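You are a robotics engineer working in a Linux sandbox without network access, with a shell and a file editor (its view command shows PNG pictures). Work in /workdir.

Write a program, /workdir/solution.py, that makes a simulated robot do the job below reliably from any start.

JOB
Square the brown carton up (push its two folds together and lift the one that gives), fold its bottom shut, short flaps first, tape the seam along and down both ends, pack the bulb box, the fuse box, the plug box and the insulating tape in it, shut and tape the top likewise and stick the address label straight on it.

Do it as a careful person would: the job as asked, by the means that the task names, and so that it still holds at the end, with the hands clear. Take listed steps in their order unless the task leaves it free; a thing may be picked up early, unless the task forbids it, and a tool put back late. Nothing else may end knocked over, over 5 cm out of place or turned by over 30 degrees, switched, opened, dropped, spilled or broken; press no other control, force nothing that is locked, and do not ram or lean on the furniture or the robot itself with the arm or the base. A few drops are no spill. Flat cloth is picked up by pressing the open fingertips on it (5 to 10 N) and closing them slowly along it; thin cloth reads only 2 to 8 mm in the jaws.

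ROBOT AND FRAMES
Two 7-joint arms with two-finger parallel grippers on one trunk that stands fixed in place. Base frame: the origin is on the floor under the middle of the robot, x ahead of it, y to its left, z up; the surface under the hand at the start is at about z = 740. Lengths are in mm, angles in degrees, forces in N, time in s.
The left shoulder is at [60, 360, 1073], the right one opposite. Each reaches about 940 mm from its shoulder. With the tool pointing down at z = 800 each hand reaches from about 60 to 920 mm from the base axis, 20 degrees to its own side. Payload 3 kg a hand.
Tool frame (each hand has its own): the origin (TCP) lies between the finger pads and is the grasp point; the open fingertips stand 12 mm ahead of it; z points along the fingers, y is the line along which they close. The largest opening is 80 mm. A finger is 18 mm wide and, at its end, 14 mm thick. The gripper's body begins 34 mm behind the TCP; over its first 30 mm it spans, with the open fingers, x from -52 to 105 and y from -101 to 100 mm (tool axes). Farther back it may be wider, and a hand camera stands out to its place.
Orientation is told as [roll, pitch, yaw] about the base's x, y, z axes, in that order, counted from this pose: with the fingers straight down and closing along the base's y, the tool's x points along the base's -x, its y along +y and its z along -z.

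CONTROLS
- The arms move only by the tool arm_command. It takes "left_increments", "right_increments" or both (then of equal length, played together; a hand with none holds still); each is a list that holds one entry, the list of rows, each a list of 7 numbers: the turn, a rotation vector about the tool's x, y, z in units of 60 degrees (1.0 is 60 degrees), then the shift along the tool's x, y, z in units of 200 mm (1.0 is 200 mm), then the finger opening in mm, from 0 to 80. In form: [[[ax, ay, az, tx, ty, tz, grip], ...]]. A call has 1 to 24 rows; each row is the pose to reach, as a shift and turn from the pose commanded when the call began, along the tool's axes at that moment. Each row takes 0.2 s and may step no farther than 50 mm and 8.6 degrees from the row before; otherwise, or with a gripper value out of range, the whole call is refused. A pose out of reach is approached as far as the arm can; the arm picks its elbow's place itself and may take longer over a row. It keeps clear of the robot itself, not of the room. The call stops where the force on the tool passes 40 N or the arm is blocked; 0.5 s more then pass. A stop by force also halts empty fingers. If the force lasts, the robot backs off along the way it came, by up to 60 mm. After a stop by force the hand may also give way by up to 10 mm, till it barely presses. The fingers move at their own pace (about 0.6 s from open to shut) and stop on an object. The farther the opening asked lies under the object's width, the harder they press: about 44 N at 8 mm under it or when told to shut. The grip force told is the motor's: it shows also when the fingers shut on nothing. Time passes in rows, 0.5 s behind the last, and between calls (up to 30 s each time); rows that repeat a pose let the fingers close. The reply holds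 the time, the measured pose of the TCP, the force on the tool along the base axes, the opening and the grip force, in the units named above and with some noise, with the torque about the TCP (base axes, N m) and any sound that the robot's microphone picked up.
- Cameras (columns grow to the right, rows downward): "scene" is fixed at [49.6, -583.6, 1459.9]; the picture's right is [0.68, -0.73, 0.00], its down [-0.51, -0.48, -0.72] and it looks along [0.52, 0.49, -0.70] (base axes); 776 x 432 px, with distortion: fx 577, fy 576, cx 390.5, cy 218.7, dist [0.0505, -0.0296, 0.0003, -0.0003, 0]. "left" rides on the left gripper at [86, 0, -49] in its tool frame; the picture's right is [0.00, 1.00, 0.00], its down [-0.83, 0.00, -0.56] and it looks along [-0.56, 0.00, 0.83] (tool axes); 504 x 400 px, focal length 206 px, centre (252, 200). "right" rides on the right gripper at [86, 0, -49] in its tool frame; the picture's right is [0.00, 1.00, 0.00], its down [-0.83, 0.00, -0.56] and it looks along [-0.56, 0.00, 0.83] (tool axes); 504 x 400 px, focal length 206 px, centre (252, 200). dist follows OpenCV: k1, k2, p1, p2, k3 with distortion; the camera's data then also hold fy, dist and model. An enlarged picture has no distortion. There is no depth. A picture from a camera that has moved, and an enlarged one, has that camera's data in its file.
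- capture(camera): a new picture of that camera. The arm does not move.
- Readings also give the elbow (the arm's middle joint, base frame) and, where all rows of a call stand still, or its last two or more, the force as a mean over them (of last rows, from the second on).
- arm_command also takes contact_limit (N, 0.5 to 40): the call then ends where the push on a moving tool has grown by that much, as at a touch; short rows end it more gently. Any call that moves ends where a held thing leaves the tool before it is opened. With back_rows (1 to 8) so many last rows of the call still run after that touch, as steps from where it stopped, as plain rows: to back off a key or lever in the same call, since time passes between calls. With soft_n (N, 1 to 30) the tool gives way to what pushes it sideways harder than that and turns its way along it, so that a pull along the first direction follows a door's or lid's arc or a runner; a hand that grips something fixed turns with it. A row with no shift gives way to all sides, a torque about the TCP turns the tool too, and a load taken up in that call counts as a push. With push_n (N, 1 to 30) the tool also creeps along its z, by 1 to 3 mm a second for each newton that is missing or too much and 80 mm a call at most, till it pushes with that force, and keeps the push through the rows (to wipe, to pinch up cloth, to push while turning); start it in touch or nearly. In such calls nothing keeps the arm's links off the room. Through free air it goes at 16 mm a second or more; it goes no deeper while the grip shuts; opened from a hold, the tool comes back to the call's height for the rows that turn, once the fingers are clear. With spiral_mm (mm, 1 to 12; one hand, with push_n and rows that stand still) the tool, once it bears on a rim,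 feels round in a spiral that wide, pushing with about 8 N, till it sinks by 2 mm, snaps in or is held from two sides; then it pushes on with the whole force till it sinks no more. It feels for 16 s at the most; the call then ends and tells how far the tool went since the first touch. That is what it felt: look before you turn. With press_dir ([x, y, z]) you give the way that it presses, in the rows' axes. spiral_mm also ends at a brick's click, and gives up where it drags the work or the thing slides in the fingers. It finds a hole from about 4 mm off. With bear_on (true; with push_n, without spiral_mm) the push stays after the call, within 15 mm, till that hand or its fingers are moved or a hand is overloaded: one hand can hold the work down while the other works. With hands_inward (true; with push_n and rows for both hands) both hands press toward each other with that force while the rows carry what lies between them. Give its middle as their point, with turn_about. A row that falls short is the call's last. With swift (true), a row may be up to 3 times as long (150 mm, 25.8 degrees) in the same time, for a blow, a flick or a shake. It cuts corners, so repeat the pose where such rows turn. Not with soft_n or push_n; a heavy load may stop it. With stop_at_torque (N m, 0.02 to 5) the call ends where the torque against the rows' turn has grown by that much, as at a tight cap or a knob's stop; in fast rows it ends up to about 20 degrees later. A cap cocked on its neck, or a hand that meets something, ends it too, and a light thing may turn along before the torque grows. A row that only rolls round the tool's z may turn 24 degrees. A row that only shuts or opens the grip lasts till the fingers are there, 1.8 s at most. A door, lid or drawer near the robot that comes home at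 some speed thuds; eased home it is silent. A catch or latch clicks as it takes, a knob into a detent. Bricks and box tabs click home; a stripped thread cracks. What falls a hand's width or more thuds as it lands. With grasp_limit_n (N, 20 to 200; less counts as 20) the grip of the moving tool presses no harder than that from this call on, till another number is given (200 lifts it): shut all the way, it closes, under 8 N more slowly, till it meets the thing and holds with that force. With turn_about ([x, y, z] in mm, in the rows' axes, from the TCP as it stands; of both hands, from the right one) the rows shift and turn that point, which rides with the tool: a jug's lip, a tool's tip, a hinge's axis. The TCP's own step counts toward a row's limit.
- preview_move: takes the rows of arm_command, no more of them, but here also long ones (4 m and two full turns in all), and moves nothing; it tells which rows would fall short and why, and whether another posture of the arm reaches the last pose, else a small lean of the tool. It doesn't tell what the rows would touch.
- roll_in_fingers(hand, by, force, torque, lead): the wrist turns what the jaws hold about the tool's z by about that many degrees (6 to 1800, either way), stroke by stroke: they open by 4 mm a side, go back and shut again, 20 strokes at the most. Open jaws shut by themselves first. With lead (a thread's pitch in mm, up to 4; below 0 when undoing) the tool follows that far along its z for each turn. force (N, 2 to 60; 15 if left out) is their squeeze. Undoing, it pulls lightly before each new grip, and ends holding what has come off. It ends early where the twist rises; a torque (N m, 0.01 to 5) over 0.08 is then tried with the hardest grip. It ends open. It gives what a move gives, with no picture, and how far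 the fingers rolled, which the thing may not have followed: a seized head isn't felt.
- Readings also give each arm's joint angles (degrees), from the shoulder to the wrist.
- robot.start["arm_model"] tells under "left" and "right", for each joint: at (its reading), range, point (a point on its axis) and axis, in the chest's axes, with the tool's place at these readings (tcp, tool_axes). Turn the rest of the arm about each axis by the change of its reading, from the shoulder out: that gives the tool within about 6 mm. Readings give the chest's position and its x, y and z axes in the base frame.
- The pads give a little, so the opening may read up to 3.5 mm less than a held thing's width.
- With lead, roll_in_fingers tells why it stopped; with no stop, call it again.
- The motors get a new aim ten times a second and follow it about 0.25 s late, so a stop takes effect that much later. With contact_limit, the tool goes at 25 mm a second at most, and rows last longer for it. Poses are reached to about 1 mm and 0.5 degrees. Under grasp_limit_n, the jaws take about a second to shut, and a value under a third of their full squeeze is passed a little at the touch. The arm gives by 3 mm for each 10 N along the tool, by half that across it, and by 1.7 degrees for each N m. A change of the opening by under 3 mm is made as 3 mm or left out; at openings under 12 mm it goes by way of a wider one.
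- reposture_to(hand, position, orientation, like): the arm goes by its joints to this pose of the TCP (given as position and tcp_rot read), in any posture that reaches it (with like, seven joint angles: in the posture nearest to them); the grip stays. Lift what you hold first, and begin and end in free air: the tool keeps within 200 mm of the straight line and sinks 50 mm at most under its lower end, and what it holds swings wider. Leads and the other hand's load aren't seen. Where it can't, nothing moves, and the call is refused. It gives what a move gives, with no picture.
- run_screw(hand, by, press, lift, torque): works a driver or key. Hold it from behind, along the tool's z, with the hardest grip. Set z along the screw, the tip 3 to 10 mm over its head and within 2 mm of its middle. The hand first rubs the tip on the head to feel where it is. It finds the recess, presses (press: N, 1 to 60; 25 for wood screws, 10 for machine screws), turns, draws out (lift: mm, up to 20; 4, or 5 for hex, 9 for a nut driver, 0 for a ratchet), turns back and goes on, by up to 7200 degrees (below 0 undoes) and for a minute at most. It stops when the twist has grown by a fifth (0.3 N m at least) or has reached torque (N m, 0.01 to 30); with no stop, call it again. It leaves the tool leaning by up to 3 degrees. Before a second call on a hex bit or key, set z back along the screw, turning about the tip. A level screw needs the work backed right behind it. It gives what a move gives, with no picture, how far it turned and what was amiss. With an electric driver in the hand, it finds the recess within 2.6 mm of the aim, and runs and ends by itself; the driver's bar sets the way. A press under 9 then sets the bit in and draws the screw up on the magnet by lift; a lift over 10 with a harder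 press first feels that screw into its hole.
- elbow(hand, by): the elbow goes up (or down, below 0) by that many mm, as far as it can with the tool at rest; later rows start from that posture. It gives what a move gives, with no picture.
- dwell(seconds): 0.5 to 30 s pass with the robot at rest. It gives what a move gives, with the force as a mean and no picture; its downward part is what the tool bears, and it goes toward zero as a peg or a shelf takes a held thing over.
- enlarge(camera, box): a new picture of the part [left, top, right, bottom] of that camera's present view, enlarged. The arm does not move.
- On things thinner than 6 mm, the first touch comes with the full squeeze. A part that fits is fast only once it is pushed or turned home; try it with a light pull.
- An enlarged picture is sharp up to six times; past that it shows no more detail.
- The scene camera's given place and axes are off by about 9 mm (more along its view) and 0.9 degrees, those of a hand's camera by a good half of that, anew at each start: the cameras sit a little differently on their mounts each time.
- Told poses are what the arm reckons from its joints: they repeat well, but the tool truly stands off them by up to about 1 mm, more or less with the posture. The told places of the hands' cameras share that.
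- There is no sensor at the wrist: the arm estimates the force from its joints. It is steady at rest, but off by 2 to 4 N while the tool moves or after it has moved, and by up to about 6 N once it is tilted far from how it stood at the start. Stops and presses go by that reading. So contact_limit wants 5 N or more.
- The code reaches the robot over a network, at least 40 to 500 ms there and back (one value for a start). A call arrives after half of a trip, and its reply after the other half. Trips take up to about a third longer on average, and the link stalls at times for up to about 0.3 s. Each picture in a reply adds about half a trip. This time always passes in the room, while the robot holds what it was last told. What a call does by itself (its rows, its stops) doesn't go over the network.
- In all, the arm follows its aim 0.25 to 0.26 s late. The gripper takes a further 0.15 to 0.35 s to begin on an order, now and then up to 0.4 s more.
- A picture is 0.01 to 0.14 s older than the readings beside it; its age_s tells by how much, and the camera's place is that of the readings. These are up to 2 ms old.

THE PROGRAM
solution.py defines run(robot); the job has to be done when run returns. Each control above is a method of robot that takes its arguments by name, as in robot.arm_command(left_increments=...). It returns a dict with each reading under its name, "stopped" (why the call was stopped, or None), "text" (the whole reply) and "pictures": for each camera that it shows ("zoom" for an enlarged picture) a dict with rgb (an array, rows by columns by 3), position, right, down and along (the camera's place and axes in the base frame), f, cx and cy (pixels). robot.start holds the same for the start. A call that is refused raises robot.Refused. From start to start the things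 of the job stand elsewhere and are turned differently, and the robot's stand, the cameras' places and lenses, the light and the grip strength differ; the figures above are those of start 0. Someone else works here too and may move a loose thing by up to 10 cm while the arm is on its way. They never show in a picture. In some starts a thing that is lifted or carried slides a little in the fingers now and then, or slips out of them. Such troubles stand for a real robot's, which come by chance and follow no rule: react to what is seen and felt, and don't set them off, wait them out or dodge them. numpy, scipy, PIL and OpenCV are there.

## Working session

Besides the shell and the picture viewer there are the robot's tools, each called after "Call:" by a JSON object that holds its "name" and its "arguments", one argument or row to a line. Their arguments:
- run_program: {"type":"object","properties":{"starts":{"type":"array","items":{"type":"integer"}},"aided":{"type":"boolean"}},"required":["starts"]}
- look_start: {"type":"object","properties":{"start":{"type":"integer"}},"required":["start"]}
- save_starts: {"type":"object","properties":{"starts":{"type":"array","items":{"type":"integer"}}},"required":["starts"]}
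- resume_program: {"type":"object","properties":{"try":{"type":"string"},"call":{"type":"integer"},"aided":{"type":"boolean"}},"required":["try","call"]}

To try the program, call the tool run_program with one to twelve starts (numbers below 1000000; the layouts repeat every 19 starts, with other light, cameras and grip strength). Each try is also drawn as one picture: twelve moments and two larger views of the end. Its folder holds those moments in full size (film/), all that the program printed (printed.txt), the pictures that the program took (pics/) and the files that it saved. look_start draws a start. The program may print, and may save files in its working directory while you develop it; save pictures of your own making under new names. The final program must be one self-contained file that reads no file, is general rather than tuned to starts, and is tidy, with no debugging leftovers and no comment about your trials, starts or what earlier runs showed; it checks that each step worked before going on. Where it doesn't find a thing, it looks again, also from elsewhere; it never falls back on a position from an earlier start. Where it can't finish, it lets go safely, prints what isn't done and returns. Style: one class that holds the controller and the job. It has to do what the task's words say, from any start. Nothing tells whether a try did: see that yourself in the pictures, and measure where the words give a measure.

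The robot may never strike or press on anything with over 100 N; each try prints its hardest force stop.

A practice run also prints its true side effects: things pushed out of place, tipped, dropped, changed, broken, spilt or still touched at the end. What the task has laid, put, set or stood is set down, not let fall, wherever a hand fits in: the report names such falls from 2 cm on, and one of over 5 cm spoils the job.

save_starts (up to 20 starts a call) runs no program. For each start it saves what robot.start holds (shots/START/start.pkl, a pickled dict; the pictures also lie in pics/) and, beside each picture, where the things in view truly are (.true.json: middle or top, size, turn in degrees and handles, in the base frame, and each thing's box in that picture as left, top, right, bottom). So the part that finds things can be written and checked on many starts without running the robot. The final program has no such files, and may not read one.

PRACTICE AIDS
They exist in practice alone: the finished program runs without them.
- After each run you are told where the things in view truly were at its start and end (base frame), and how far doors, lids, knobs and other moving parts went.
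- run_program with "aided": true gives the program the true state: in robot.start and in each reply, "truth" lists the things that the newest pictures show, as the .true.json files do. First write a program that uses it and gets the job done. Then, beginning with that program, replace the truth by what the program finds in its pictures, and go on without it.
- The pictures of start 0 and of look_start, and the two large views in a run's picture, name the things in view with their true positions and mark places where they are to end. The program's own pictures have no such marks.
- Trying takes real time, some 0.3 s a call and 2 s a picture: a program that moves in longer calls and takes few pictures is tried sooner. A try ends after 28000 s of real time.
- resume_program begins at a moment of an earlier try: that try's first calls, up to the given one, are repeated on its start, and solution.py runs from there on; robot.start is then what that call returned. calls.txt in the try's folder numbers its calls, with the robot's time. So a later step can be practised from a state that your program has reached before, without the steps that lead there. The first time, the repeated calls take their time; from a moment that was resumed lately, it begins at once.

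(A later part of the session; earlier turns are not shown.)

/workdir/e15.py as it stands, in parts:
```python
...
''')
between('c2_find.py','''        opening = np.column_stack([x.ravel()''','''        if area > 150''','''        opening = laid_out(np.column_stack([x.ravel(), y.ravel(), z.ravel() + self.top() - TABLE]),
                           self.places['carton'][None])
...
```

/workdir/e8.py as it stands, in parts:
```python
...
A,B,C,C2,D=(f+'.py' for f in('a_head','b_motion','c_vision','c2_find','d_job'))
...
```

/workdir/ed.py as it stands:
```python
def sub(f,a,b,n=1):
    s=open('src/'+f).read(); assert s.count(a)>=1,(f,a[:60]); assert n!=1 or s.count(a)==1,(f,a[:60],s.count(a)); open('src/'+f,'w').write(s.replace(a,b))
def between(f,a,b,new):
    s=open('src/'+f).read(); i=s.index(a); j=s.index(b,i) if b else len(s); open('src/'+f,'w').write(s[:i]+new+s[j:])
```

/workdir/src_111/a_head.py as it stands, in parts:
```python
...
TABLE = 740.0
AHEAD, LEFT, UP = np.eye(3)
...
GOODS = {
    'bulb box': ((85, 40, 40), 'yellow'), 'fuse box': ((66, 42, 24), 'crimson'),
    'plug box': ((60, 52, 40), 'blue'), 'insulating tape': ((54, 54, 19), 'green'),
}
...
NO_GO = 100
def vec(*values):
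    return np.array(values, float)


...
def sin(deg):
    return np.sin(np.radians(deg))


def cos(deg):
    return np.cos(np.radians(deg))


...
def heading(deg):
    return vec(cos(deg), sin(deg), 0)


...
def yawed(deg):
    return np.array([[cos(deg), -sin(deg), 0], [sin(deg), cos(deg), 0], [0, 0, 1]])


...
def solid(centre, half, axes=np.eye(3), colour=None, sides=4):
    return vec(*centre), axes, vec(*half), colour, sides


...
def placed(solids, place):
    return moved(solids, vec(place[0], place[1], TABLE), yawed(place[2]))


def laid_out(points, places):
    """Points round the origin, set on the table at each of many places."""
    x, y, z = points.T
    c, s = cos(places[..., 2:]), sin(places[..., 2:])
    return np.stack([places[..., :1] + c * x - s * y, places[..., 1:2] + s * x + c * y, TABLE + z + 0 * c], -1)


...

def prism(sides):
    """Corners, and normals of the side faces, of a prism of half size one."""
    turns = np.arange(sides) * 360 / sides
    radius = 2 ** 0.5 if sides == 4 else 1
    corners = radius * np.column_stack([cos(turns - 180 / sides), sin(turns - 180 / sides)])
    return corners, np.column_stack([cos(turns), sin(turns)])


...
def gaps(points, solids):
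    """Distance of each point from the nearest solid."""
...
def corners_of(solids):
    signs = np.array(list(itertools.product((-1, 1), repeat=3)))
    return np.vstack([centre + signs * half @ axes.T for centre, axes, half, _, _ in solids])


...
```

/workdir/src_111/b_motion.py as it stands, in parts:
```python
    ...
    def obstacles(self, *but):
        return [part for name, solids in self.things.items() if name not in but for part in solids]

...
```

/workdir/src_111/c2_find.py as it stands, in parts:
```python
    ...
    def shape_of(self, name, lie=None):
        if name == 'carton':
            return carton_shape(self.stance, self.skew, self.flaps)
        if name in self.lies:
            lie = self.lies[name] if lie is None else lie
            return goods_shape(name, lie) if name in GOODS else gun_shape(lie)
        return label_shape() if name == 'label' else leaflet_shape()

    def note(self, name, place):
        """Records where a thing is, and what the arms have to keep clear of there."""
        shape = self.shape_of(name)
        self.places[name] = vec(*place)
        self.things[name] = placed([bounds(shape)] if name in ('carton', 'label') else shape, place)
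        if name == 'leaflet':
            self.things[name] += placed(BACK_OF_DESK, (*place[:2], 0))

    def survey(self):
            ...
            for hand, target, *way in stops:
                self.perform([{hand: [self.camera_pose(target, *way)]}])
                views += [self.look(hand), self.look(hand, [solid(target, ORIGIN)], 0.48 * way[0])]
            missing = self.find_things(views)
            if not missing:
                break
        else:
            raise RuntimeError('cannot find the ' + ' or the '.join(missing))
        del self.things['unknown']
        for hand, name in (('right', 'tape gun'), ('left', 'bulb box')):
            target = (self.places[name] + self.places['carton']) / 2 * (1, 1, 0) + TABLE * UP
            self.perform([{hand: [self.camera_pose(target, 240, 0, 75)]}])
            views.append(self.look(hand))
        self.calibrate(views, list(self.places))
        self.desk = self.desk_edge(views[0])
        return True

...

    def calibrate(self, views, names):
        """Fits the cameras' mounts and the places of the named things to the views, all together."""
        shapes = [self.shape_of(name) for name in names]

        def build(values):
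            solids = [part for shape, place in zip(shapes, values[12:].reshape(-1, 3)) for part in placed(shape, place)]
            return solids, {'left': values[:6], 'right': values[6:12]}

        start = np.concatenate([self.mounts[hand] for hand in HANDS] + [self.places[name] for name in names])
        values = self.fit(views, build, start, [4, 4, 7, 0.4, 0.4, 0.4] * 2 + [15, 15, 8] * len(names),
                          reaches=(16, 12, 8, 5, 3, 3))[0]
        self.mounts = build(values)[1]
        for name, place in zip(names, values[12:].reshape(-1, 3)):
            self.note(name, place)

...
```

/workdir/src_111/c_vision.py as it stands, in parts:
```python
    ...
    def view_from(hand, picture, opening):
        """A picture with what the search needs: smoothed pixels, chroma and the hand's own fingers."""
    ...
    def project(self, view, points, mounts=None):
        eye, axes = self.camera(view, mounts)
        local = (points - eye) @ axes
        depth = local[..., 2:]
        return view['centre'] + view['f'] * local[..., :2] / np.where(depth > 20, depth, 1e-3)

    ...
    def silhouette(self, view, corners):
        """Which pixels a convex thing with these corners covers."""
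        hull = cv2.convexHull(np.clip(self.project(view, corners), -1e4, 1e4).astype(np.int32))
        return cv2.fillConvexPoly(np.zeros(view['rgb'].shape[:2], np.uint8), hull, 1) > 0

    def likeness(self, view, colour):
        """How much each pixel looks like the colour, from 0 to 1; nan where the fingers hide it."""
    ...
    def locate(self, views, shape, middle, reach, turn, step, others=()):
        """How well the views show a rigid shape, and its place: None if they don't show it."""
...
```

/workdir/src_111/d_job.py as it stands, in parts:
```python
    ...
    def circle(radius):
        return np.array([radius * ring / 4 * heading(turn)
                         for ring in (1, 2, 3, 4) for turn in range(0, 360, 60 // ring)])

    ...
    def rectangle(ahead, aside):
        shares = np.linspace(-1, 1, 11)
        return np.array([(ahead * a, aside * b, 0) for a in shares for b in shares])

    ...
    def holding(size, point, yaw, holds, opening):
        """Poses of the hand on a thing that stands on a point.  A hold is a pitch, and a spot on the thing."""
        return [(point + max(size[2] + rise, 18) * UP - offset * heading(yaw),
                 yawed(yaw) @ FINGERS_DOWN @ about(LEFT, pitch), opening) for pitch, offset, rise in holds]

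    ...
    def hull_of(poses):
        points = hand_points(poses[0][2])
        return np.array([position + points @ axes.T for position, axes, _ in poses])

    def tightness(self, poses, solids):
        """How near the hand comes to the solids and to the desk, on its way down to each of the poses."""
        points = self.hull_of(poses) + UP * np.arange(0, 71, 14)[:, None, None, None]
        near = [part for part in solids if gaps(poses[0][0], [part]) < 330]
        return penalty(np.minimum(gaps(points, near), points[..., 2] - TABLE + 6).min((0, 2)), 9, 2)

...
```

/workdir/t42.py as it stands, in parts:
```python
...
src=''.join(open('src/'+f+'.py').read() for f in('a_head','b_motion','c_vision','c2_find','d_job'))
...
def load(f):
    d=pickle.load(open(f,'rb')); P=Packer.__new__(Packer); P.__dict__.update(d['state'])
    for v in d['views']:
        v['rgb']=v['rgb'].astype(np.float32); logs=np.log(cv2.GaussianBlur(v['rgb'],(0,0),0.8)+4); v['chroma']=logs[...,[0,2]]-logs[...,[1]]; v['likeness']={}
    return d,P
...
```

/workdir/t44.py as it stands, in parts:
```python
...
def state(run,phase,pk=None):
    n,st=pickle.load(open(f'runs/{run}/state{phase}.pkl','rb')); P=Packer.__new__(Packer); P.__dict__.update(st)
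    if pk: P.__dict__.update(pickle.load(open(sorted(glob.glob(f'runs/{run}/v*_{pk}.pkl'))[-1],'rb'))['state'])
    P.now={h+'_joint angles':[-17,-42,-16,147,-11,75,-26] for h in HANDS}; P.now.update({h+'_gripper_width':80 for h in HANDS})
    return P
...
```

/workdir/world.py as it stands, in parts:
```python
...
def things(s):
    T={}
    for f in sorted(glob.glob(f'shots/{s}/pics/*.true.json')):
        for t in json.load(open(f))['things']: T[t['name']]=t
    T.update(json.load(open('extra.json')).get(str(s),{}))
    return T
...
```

```bash
cd /workdir && grep -n "def hand_points" -A16 src/a_head.py; grep -n "def label_shape" -A8 src/a_head.py; grep -n "def leaflet_shape" -A10 src/a_head.py; grep -n "^BACK_OF_DESK" -B1 -A3 src/a_head.py; grep -n "def hand_spheres" -A14 src/a_head.py; cat > t45.py <<'E'
from t44 import *
P=state('113_start142',13,'carton'); name='insulating tape'
T={k:v for k,v in P.things.items() if k!=name}; T['carton']=placed(P.shape_of('carton'),P.places['carton'])
T={f'{k}{i}':[p] for k,v in T.items() if k!='carton' for i,p in enumerate(v)}|{'carton':T['carton']}
for k,v in T.items(): print(k,corners_of(v).min(0),corners_of(v).max(0))
for where in ((616.5,37.9,-3),(569,96,-3)):
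    print(where)
    for turn in range(0,360,30):
        out=[]
        for pitch in (-10,0,10,20,30):
            poses=P.holding(P.lies[name],vec(*where[:2],TABLE),where[2]+turn,[(pitch,0,1)],74)
            pts=P.hull_of(poses)+UP*np.arange(0,71,14)[:,None,None,None]
            g={k:gaps(pts,v).min() for k,v in T.items()}; k=min(g,key=g.get); out.append(f'{k}:{g[k]:.0f}')
        print(turn,*out)
E
python3 t45.py
```

```text
268:def hand_points(opening):
269-    """Points on the edges of the hand's body, its block, its camera and its fingers, in the tool frame."""
270-    boxes = [((-20, -104, -100), (20, 104, -34)), ((-55, -17, -80), (-31, 17, -44)), ((74, -14, -82), (111, 14, -49)),
271-             ((-44, -30, -200), (44, 30, -110))]
272-    for k in (-1, 1):
273-        boxes += [((-9, k * opening / 2, -8), (9, k * (opening / 2 + 13), 12)),
274-                  ((-10, k * opening / 2, -34), (10, k * (opening / 2 + 24), -22))]
275-    return np.array([point for low, high in boxes for point in itertools.product(
276-        *(np.linspace(a, b, int(abs(b - a) / 25) + 2) for a, b in zip(low, high)))])
277-
278-
279-def penalty(value, good, bad):
280-    """Nothing while a value is on the good side, 10 at the bad mark, and very much beyond that."""
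281-    share = np.maximum((good - value) / (good - bad), 0)
282-    return 10 * np.minimum(share, 3) ** 2 + 100 * (share > 1)
283-
284-
189:def label_shape():
190-    """The label, its length along x, and the feeder under it."""
191-    return [solid((0, 0, LABEL_LEVEL - TABLE), (57, 38, 0.2), colour='white'),
192-            solid((26, 0, 37), (59, 60, 37))]
193-
194-
195-def ways_to_lie(name):
196-    """How a loose thing can lie, the usual way first: a size with the height last, or the gun's roll."""
197-    if name not in GOODS:
204:def leaflet_shape():
205-    """The standing leaflet, from the middle of its foot; it leans toward x."""
206-    lean = about(LEFT, 28.5)
207-    return [solid(lean @ vec(1, 0, 151), (1, 210.5, 151), lean, 'white')]
208-
209-
210-# What stands beside and behind the leaflet is kept clear of as a whole.
211-BACK_OF_DESK = [solid((260, 610, 160), (300, 400, 160)), solid((290, -610, 45), (300, 400, 45)),
212-                solid((330, 0, 400), (100, 1000, 400))]
213-
214-
210-# What stands beside and behind the leaflet is kept clear of as a whole.
211:BACK_OF_DESK = [solid((260, 610, 160), (300, 400, 160)), solid((290, -610, 45), (300, 400, 45)),
212-                solid((330, 0, 400), (100, 1000, 400))]
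213-
214-
257:def hand_spheres(opening):
258-    """Spheres (x, y, z, radius) that fill the hand, its camera and its wrist, in the tool frame."""
259-    spheres = [(-42, 0, -62, 22), (92, 0, -66, 21), (55, 0, -82, 10), (0, 0, -130, 48), (0, 0, -185, 52),
260-               (0, 0, -240, 52)]
261-    spheres += [(0, y, z, 21) for y in np.linspace(-84, 84, 7) for z in (-55, -82)]
262-    for k in (-1, 1):
263-        spheres += [(0, k * (opening / 2 + 5), 3, 10), (0, k * (opening / 2 + 14), -22, 12),
264-                    (0, k * 92, -46, 15), (0, k * 70, -130, 26)]
265-    return np.array(spheres)
266-
267-
268-def hand_points(opening):
269-    """Points on the edges of the hand's body, its block, its camera and its fingers, in the tool frame."""
270-    boxes = [((-20, -104, -100), (20, 104, -34)), ((-55, -17, -80), (-31, 17, -44)), ((74, -14, -82), (111, 14, -49)),
271-             ((-44, -30, -200), (44, 30, -110))]
leaflet0 [ 671.5 -410.   739. ] [ 866.8   25.4 1005.4]
leaflet1 [656.8   8.9 740. ] [1256.8  808.9 1060. ]
leaflet2 [  686.8 -1211.1   740. ] [1286.8 -411.1  830. ]
leaflet3 [  926.8 -1201.1   740. ] [1126.8  798.9 1540. ]
label0 [509.3 140.4 740. ] [658.7 269.3 815.2]
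tape gun0 [ 332.  -526.3  754. ] [ 460.9 -481.5  784. ]
tape gun1 [ 448.4 -516.8  742.5] [ 574.5 -390.7  792.5]
tape gun2 [ 466.2 -499.   792.6] [ 556.7 -408.6  793. ]
tape gun3 [ 566.1 -511.8  740. ] [ 642.7 -450.4  798. ]
carton [ 443.5 -366.   740. ] [671.  -89.  915.8]
(616.5, 37.9, -3)
0 leaflet1:-7 leaflet1:-16 leaflet1:-39 leaflet1:-54 leaflet1:-54
30 leaflet1:-9 leaflet1:-16 leaflet1:-38 leaflet1:-62 leaflet1:-83
60 leaflet1:-9 leaflet1:-14 leaflet1:-28 leaflet1:-45 leaflet1:-60
90 leaflet1:-39 leaflet1:-43 leaflet1:-61 leaflet1:-66 leaflet1:-67
120 leaflet1:-60 leaflet1:-58 leaflet1:-59 leaflet1:-56 leaflet1:-53
150 leaflet1:-47 leaflet1:-33 leaflet1:-28 leaflet1:-22 leaflet1:-17
180 leaflet1:-39 leaflet1:-38 leaflet1:-39 leaflet1:-39 leaflet1:-32
210 leaflet1:-73 leaflet1:-65 leaflet1:-56 leaflet1:-44 leaflet1:-30
240 leaflet1:-39 leaflet1:-32 leaflet1:-26 leaflet1:-19 leaflet1:-10
270 leaflet1:-61 leaflet1:-43 leaflet1:-39 leaflet1:-32 leaflet1:-25
300 leaflet1:-59 leaflet1:-58 leaflet1:-60 leaflet1:-59 leaflet1:-60
330 leaflet1:-28 leaflet1:-33 leaflet1:-47 leaflet1:-61 leaflet1:-73
(569, 96, -3)
0 label0:-25 label0:-21 label0:-25 label0:-30 leaflet1:-52
30 label0:-18 label0:-21 label0:-25 label0:-30 leaflet1:-49
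60 leaflet1:-7 leaflet1:-10 leaflet1:-20 leaflet1:-28 leaflet1:-36
90 leaflet1:-17 leaflet1:-17 leaflet1:-18 label0:-21 label0:-29
120 leaflet1:-22 leaflet1:-14 label0:-16 label0:-20 label0:-29
150 leaflet1:-23 label0:-21 label0:-25 label0:-30 label0:-36
180 leaflet1:-36 leaflet1:-24 label0:-25 label0:-30 label0:-27
210 leaflet1:-29 label0:-21 label0:-18 label0:-16 label0:-16
240 label0:-26 leaflet1:-10 leaflet1:-7 leaflet1:-3 leaflet1:0
270 label0:-26 leaflet1:-17 leaflet1:-17 leaflet1:-16 leaflet1:-16
300 label0:-22 leaflet1:-14 leaflet1:-22 leaflet1:-29 leaflet1:-35
330 label0:-25 label0:-21 label0:-22 label0:-22 leaflet1:-37
```

```bash
cd /workdir && python3 - <<'E'
import json,glob,numpy as np
X=json.load(open('truth19.json'))
allv={}
for f in glob.glob('shots/*/pics/*.true.json')+glob.glob('shots/*/*.true.json'):
    k=int(f.split('/')[1])%19; t=json.load(open(f)); t=t['things'] if isinstance(t,dict) else t
    for x in t: allv.setdefault(k,{})[x['name']]=x
import pickle
for f in glob.glob('runs/10[0-9]_*/v*_carton.pkl')[::9]+glob.glob('runs/09[4-9]_*/v*_carton.pkl')[::9]:
    k=int(f.split('/')[1].split('start')[1].split('_')[0])%19
    try: t=pickle.load(open(f,'rb'))['truth']
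    except Exception: continue
    for n,x in t.items(): allv.setdefault(k,{}).setdefault(n,x)
skip=('carton','flap','wall','bulb','fuse','plug','tape','label','inside')
for k in sorted(allv):
    T=dict(X.get(str(k),{}),**allv[k]); L=T.get('carton leaflet')
    if not L: print(k,'no leaflet'); continue
    y=np.radians(L['yaw']+90); foot=np.array(L['centre'][:2])-96*np.array([np.cos(y),np.sin(y)])
    print(k,foot.round(),'yaw',L['yaw']+90,[(n,(np.array(x['centre'][:2])-foot).round().tolist(),x.get('size'),x.get('yaw')) for n,x in T.items() if not any(s in n for s in skip) and 'centre' in x and x['centre'][2]>700 and abs(x['centre'][1]-foot[1])<560 and x['centre'][0]-foot[0]<330], 'label',(np.array(T['address label']['centre'][:2])-foot).round())
E
```

```text
0 [ 726. -189.] yaw 1.0 [('box file', [137.0, 304.0], [60.0, 240.0, 300.0], -88.0), ('twine spool', [112.0, -336.0], [92.0, 92.0, 78.0], 90.0)] label [-134.  331.]
1 [ 751. -255.] yaw 0.0 [('twine spool', [87.0, -320.0], [92.0, 92.0, 78.0], 90.0), ('box file', [112.0, 320.0], [60.0, 240.0, 300.0], -88.0)] label [-143.  330.]
2 [ 757. -114.] yaw 6.0 [('box file', [106.0, 279.0], [60.0, 240.0, 300.0], -88.0), ('twine spool', [81.0, -361.0], [92.0, 92.0, 78.0], 90.0)] label [-149.  257.]
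3 no leaflet
4 [ 800. -251.] yaw 0.0 [('box file', [113.0, 366.0], [60.0, 240.0, 300.0], -88.0), ('twine spool', [88.0, -274.0], [92.0, 92.0, 78.0], 90.0)] label [-135.  381.]
5 [ 774. -249.] yaw 3.0 [('box file', [139.0, 364.0], [60.0, 240.0, 300.0], -88.0), ('twine spool', [114.0, -276.0], [92.0, 92.0, 78.0], 90.0)] label [-98. 306.]
6 [ 690. -138.] yaw -4.0 [('box file', [123.0, 303.0], [60.0, 240.0, 300.0], -88.0), ('twine spool', [98.0, -337.0], [92.0, 92.0, 78.0], 90.0)] label [-146.  332.]
7 [ 661. -181.] yaw -4.0 [('box file', [152.0, 346.0], [60.0, 240.0, 300.0], -88.0), ('twine spool', [127.0, -294.0], [92.0, 92.0, 78.0], 90.0)] label [-87. 384.]
8 [ 797. -156.] yaw 1.0 [('box file', [116.0, 271.0], [60.0, 240.0, 300.0], -88.0), ('twine spool', [91.0, -369.0], [92.0, 92.0, 78.0], 90.0)] label [-136.  216.]
9 [ 698. -201.] yaw 7.0 [('box file', [115.0, 366.0], [60.0, 240.0, 300.0], -88.0), ('twine spool', [90.0, -274.0], [92.0, 92.0, 78.0], 90.0)] label [-127.  406.]
10 no leaflet
11 [ 753. -275.] yaw 1.0 [('box file', [110.0, 340.0], [60.0, 240.0, 300.0], -88.0), ('twine spool', [85.0, -300.0], [92.0, 92.0, 78.0], 90.0)] label [-139.  347.]
12 [ 723. -224.] yaw -3.0 [('box file', [90.0, 289.0], [60.0, 240.0, 300.0], -88.0), ('twine spool', [65.0, -351.0], [92.0, 92.0, 78.0], 90.0)] label [-148.  298.]
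13 [ 896. -204.] yaw -3.0 [('twine spool', [92.0, -321.0], [92.0, 92.0, 78.0], 90.0), ('box file', [117.0, 319.0], [60.0, 240.0, 300.0], -88.0)] label [-158.  303.]
14 [ 701. -105.] yaw 0.0 [('twine spool', [87.0, -320.0], [92.0, 92.0, 78.0], 90.0), ('box file', [112.0, 320.0], [60.0, 240.0, 300.0], -88.0)] label [-143.  330.]
15 [ 713. -278.] yaw -2.0 [('box file', [100.0, 343.0], [60.0, 240.0, 300.0], -88.0), ('twine spool', [75.0, -297.0], [92.0, 92.0, 78.0], 90.0)] label [-138.  272.]
16 [ 751. -255.] yaw 0.0 [('twine spool', [87.0, -320.0], [92.0, 92.0, 78.0], 90.0), ('box file', [112.0, 320.0], [60.0, 240.0, 300.0], -88.0)] label [-143.  330.]
17 [ 701. -205.] yaw 0.0 [('box file', [112.0, 320.0], [60.0, 240.0, 300.0], -88.0), ('twine spool', [87.0, -320.0], [92.0, 92.0, 78.0], 90.0)] label [-143.  330.]
18 [ 704. -203.] yaw 5.0 [('box file', [109.0, 368.0], [60.0, 240.0, 300.0], -88.0), ('twine spool', [84.0, -272.0], [92.0, 92.0, 78.0], 90.0), ('red t-shirt', [-27.0, -559.0], None, None)] label [-131.  322.]
```

```bash
cd /workdir && sed -n 26,33p src/a_head.py; cat > t46.py <<'E'
from t44 import *
import json
def survey(run):
    P=state(run,1); V=[]
    for f in sorted(glob.glob(f'runs/{run}/pics/*.png'))[3:21]:
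        j=json.load(open(f[:-3]+'json')); j['rgb']=cv2.imread(f)[...,::-1]
        hand=f.split('_')[-1][:-4]; hand=V[-1]['hand'] if hand=='zoom' else hand
        V.append(P.view_from(hand,j,80))
    t=pickle.load(open(sorted(glob.glob(f'runs/{run}/v*_carton.pkl'))[-1],'rb'))['truth'].get('box file')
    return P,V,t
if __name__=='__main__':
    P,V,t=survey(A[0]); print(t); ims=[]
    sh=[solid((*t['centre'][:2],890),(120,30,150),yawed(2))]
    for v in V[::2]:
        im=((v['rgb']/255)**0.7*255).astype(np.uint8).copy()
        for p in P.project(v,corners_of(sh)): cv2.circle(im,tuple(int(np.clip(x,-1e4,1e4)) for x in p),3,(255,0,255),-1)
        like=np.nan_to_num(P.likeness(v,'slate')); im2=np.dstack([like*255]*3).astype(np.uint8)
        m=P.silhouette(v,corners_of(sh)); 
        if m.sum()>500: print(np.percentile(v['chroma'][m],(25,50,75),axis=0).T.round(2).tolist(),m.sum())
        ims.append(cv2.resize(np.vstack([im,im2]),None,fx=.7,fy=.7))
    ims.append(ims[0]*0)
    cv2.imwrite('v/a.png',np.vstack([np.hstack(ims[:5]),np.hstack(ims[5:10])])[...,::-1])
E
python3 t46.py 113_start142
```

```text
COLOURS = {
    'kraft': (0.21, -0.40, 0.11, 0.14), 'wood': (0.60, -0.60, 0.14, 0.35),
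    'white': (0.01, -0.07, 0.08, 0.08), 'slate': (-0.12, 0.10, 0.14, 0.16),
    'yellow': (0.15, -1.05, 0.12, 0.35), 'red': (0.88, -0.15, 0.35, 0.13),
    'blue': (-0.45, 0.40, 0.22, 0.18), 'green': (-0.58, -0.54, 0.32, 0.28),
    'orange': (0.43, -0.85, 0.10, 0.25), 'crimson': (0.97, -0.21, 0.33, 0.16),
}

{'name': 'box file', 'centre': [813.0, 165.0, 890.0], 'size': [60.0, 240.0, 300.0], 'yaw': -88.0, 'tilt': 0, 'foot_top_z': [740.0, 1040.0], 'n': 415}
[[-0.03, -0.01, 0.02], [-0.04, -0.01, 0.04]] 8376
[[-0.0, 0.02, 0.04], [-0.11, -0.03, 0.01]] 8754
[[-0.02, 0.02, 0.05], [-0.04, -0.01, 0.03]] 15201
[[-0.02, 0.03, 0.08], [-0.0, 0.03, 0.06]] 6817
[[0.03, 0.06, 0.1], [-0.17, -0.09, -0.04]] 5736
[[0.0, 0.04, 0.09], [-0.15, -0.03, 0.01]] 11665
[[-0.03, 0.03, 0.09], [-0.14, -0.05, 0.02]] 17380
[[0.04, 0.1, 0.13], [-0.22, -0.11, -0.03]] 10439
```

View /workdir/v/a.png

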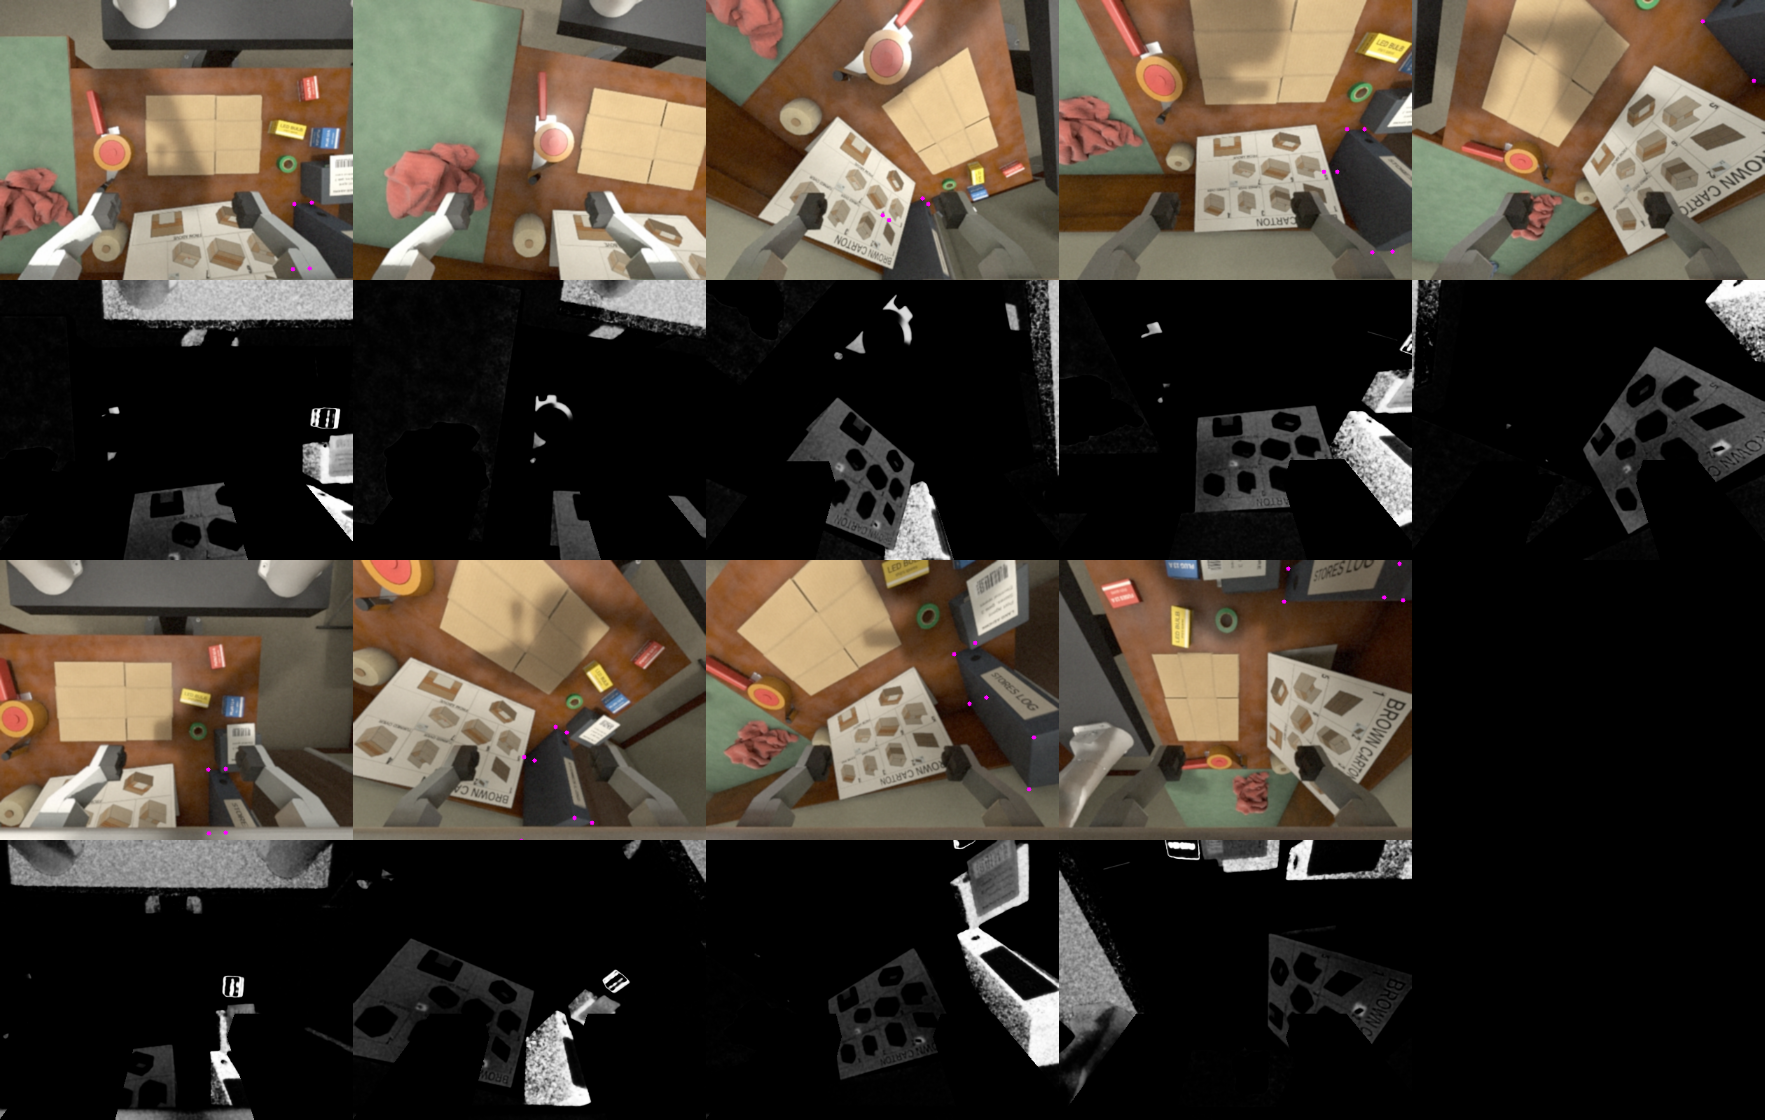

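```bash
cd /workdir && cat > t47.py <<'E'
from t46 import *
from multiprocessing import Pool
def one(run):
    try: P,V,t=survey(run)
    except Exception as e: return run+' '+repr(e)[:50]
    if not t: return run+' no truth'
    L=P.places['leaflet']; t0=time.time(); out=[]
    others=[p for n in ('leaflet','label') for p in placed(P.shape_of(n),P.places[n])]
    for shape in ([solid((0,0,150),(1,30,150),colour='slate'),solid((120,0,150),(119,30,150),colour='slate')],[solid((0,0,150),(1,30,150),colour='slate'),solid((120,-29,150),(119,1,150),colour='slate')],[solid((120,0,150),(120,30,150),colour='slate')]):
        q,p=P.locate(V,shape,vec(L[0],L[1]+320,0),(70,110),0,12,others)
        out.append('q%.2f %s'%(q,None if p is None else (p[:2]-(t['centre'][0]-120,t['centre'][1]-4)).round()))
    return f'{run} {out} {time.time()-t0:.0f}s'
runs=[r[5:] for r in sorted(glob.glob('runs/102_*')+glob.glob('runs/105_*')+glob.glob('runs/110_*')+glob.glob('runs/11[23]_*'))]
with Pool(4) as p:
    for r in p.imap(one,runs): print(r)
E
nproc; OMP_NUM_THREADS=1 python3 t47.py
```

```text
2
102_start100 ['q0.16 [ 5. -0.]', 'q0.12 [ 4. -0.]', 'q0.14 [3. 0.]'] 2s
102_start101 ['q0.27 [1. 0.]', 'q0.19 [1. 0.]', 'q0.16 [1. 2.]'] 3s
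102_start102 ['q0.22 [3. 1.]', 'q0.16 [3. 2.]', 'q0.05 [  2. -31.]'] 3s
102_start104 ['q0.20 [ 1. -1.]', 'q0.13 [ 1. -1.]', 'q0.14 [ 0. -0.]'] 3s
102_start106 ['q0.30 [4. 1.]', 'q0.24 [4. 1.]', 'q0.10 [3. 2.]'] 3s
102_start108 ['q0.18 [3. 1.]', 'q0.13 [3. 1.]', 'q0.00 None'] 2s
102_start109 ['q0.28 [3. 2.]', 'q0.17 [3. 2.]', 'q0.16 [2. 3.]'] 3s
102_start110 ['q0.30 [ 3. -0.]', 'q0.26 [ 3. -0.]', 'q0.27 [ 2. -0.]'] 3s
102_start112 ['q0.29 [ 2. -0.]', 'q0.21 [ 2. -0.]', 'q0.25 [ 1. -0.]'] 3s
102_start116 ['q0.23 [ 2. -0.]', 'q0.17 [ 2. -0.]', 'q0.08 [-44. -24.]'] 3s
105_start120 ['q0.27 [ 1. -1.]', 'q0.21 [ 1. -1.]', 'q0.09 [-0. -0.]'] 3s
105_start121 ['q0.21 [3. 1.]', 'q0.17 [3. 1.]', 'q0.05 [-34.   4.]'] 3s
105_start122 ['q0.20 [ 4. -1.]', 'q0.14 [ 4. -1.]', 'q0.16 [ 2. -1.]'] 3s
105_start123 ['q0.27 [4. 1.]', 'q0.21 [4. 1.]', 'q0.07 [  3. -33.]'] 3s
105_start124 ['q0.37 [3. 1.]', 'q0.27 [3. 1.]', 'q0.22 [2. 1.]'] 3s
105_start125 ['q0.24 [ 3. -1.]', 'q0.16 [ 3. -1.]', 'q0.18 [1. 0.]'] 3s
105_start126 ['q0.30 [3. 1.]', 'q0.24 [3. 1.]', 'q0.23 [1. 1.]'] 3s
105_start127 ['q0.18 [ 2. -0.]', 'q0.13 [ 2. -0.]', 'q0.03 [-57. -72.]'] 2s
105_start128 ['q0.34 [3. 1.]', 'q0.25 [3. 1.]', 'q0.11 [-40.   3.]'] 3s
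105_start129 ['q0.24 [3. 0.]', 'q0.21 [3. 0.]', 'q0.14 [2. 0.]'] 3s
110_start121 ['q0.21 [2. 1.]', 'q0.17 [2. 1.]', 'q0.05 [-33.   4.]'] 2s
110_start123 ['q0.26 [4. 1.]', 'q0.21 [4. 1.]', 'q0.07 [  2. -35.]'] 3s
110_start133 ['q0.28 [3. 0.]', 'q0.21 [3. 0.]', 'q0.20 [2. 0.]'] 2s
110_start135 ['q0.25 [2. 1.]', 'q0.16 [2. 1.]', 'q0.09 [ -0. -23.]'] 3s
110_start137 ['q0.22 [3. 0.]', 'q0.15 [3. 0.]', 'q0.15 [2. 1.]'] 2s
112_start149 ['q0.27 [2. 0.]', 'q0.21 [2. 0.]', 'q0.18 [1. 1.]'] 2s
113_start142 ['q0.24 [2. 0.]', 'q0.17 [2. 0.]', 'q0.05 [  0. -24.]'] 2s
```

```bash
cd /workdir && python3 - <<'E'
from ed import *
between('a_head.py','# What stands beside and behind the leaflet','\n\n\ndef prism','''# The back of the desk is kept clear of as a whole: seen from the leaflet's foot, and from the box file beside it.
BACK_OF_DESK = [solid((360, 610, 160), (300, 400, 160)), solid((290, -610, 45), (300, 400, 45)),
                solid((330, 0, 400), (100, 1000, 400))]
BOX_FILE = [solid((0, 0, 150), (1, 30, 150), colour='slate'), solid((120, 0, 150), (119, 30, 150), colour='slate')]
FROM_BOX_FILE = [solid((290, 362, 160), (300, 400, 160))]''')
sub('c2_find.py','''        del self.things['unknown']
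''','''        del self.things['unknown']
        self.see_box_file(views)
''')
sub('c2_find.py','''    def calibrate(self''','''    def see_box_file(self, views):
        """Where the box file isn't seen, all the room beside the leaflet counts as taken."""
        foot = self.places['leaflet'] * (1, 1, 0)
        others = [part for name in ('leaflet', 'label') for part in placed(self.shape_of(name), self.places[name])]
        quality, place = self.locate(views, BOX_FILE, foot + 320 * LEFT, (70, 110), 0, 12, others)
        self.things['box file'] = placed(FROM_BOX_FILE, place if quality > 0.12 else foot + (-30, 248, 0))

    def calibrate(self''')
E
sed -n 208,220p src/a_head.py; grep -n "list(self.things)\|self.things\b[^[.]" src/*.py | cut -c1-140
cat > t48.py <<'E'
from t44 import *
from multiprocessing import Pool
import itertools
def grasp_ok(P,name,pitches,step):
    size,round_=P.lies[name],name=='insulating tape'; src=P.places[name]
    solids=P.obstacles(name,'carton')+placed(P.shape_of('carton'),P.places['carton'])
    for turn in range(0,360,step if round_ else 90):
        length,width=size[:2] if turn%180==0 else size[1::-1]
        if width<=70:
            reach=0 if round_ else length/2-12
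            holds=np.array(list(itertools.product(pitches,np.unique(np.linspace(-reach,reach,5)),(-4,1))))
            if P.tightness(P.holding(size,vec(*src[:2],TABLE),src[2]+turn,holds,min(80,width+20)),solids).min()<NO_GO: return True
    return False
def one(run):
    P=state(run,10); t=pickle.load(open(sorted(glob.glob(f'runs/{run}/v*_carton.pkl'))[-1],'rb'))['truth']['box file']['centre']
    rng=np.random.default_rng(0); R=[]; foot=P.places['leaflet']*(1,1,0); P.note('leaflet',P.places['leaflet'])
    old=placed(FROM_BOX_FILE,foot+(-30,248,0)); new=placed(FROM_BOX_FILE,(t[0]-117,t[1]-3,0))
    for name in GOODS:
        home=P.places[name].copy(); n=0
        for _ in range(200):
            p=home+rng.uniform(40,100)*heading(rng.uniform(0,360))+(0,0,rng.uniform(-15,15))
            P.things['box file']=new
            pts=laid_out(P.rectangle(*(vec(*P.lies[name][:2])/2*(0.8 if 'tape' in name else 1)))+10*UP,p[None])[0]
            if gaps(pts,P.obstacles(name,'carton')+placed(P.shape_of('carton'),P.places['carton'])).min()<15 or pts[:,0].min()<P.desk+10 or pts[:,1].max()>t[1]+125: continue
            P.note(name,p); r=[]
            for box,pit,st in((old,range(-10,31,10),30),(new,range(-10,31,10),30),(new,range(-10,41,10),15),(new,(-20,-10,0,10,20,30,40,45),15)):
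                P.things['box file']=box; r.append(r[-1] if r and r[-1] else grasp_ok(P,name,pit,st))
            R.append((list(GOODS).index(name),*r)); n+=1
            if n==8: break
        del P.things[name]
    return np.array(R)
if __name__=='__main__':
    runs={}
    for r in sorted(glob.glob('runs/102_*')+glob.glob('runs/105_*')+glob.glob('runs/110_*')):
        if glob.glob(r+'/state10.pkl'): runs[int(r.split('start')[1])%19]=r[5:]
    with Pool(2) as p: RR=p.map(one,list(runs.values()))
    for k,R in zip(runs,RR): print(k,(1-R[:,1:]).sum(0),len(R))
    R=np.vstack(RR)
    for i,n in enumerate(GOODS): print(n,(100*(1-R[R[:,0]==i,1:]).mean(0)))
E
time OMP_NUM_THREADS=1 python3 t48.py
```

```text
# The back of the desk is kept clear of as a whole: seen from the leaflet's foot, and from the box file beside it.
BACK_OF_DESK = [solid((360, 610, 160), (300, 400, 160)), solid((290, -610, 45), (300, 400, 45)),
                solid((330, 0, 400), (100, 1000, 400))]
BOX_FILE = [solid((0, 0, 150), (1, 30, 150), colour='slate'), solid((120, 0, 150), (119, 30, 150), colour='slate')]
FROM_BOX_FILE = [solid((290, 362, 160), (300, 400, 160))]


def prism(sides):
    """Corners, and normals of the side faces, of a prism of half size one."""
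    turns = np.arange(sides) * 360 / sides
    radius = 2 ** 0.5 if sides == 4 else 1
5 [0 0 0 0] 32
6 [2 0 0 0] 32
7 [0 0 0 0] 32
9 [1 0 0 0] 32
11 [0 0 0 0] 32
13 [3 3 3 3] 32
14 [0 0 0 0] 32
15 [2 1 1 1] 32
17 [3 1 1 1] 32
2 [0 0 0 0] 32
8 [2 2 2 2] 32
10 [2 2 2 1] 32
12 [1 0 0 0] 32
0 [2 2 2 2] 32
4 [7 2 2 2] 32
bulb box [0.8 0.8 0.8 0.8]
fuse box [0. 0. 0. 0.]
plug box [1.7 0.8 0.8 0.8]
insulating tape [18.3  9.2  9.2  8.3]grep: Unmatched [, [^, [:, [., or [=

real	0m39.889s
user	1m9.169s
sys	0m2.390s
```

```bash
cd /workdir && cat > t49.py <<'E'
from t48 import *
def pic(run,ax):
    P=state(run,10); t=pickle.load(open(sorted(glob.glob(f'runs/{run}/v*_carton.pkl'))[-1],'rb'))['truth']['box file']['centre']
    P.note('leaflet',P.places['leaflet']); P.things['box file']=placed(FROM_BOX_FILE,(t[0]-117,t[1]-3,0))
    name='insulating tape'; home=P.places[name].copy()
    for n in GOODS: P.things.pop(n)
    im=np.full((400,400,3),255,np.uint8); px=lambda p:np.int32([(home[1]-p[...,1])+200,(home[0]-p[...,0])+200]).T
    for s in P.obstacles('carton')+placed(P.shape_of('carton'),P.places['carton']):
        cv2.polylines(im,[cv2.convexHull(px(corners_of([s])))],True,(0,0,0),1)
    car=P.places['carton'].copy()
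    for dx in range(-100,101,14):
        for dy in range(-100,101,14):
            if dx*dx+dy*dy>1e4: continue
            p=home+(dx,dy,0); P.places['carton']=car
            if gaps(p*(1,1,0)+(TABLE+10)*UP,P.obstacles(name,'carton')+placed(P.shape_of('carton'),car))<37: continue
            P.note(name,p); ok=grasp_ok(P,name,range(-10,31,10),30); c=(0,160,0)
            if not ok:
                c=(0,200,255)
                P.places['carton']=car+(0,-300,0)
                if not grasp_ok(P,name,range(-10,31,10),30): c=(255,0,0) if grasp_ok(P,name,(-20,-10,0,10,20,30,40,45),15) else (0,0,255)
            cv2.circle(im,tuple(px(p).tolist()),4,c,-1)
    return cv2.putText(im,run,(5,15),0,.5,(0,0,0),1)
runs={}
for r in sorted(glob.glob('runs/102_*')+glob.glob('runs/105_*')+glob.glob('runs/110_*')):
    if glob.glob(r+'/state10.pkl'): runs[int(r.split('start')[1])%19]=r[5:]
def f(k): return pic(runs[k],None)
with Pool(2) as p: ims=p.map(f,[13,15,17,8,10,0,4,9])
cv2.imwrite('v/a.png',np.vstack([np.hstack(ims[:4]),np.hstack(ims[4:])]))
E
time OMP_NUM_THREADS=1 python3 t49.py
```

```text
real	1m1.668s
user	1m53.995s
sys	0m0.081s
```

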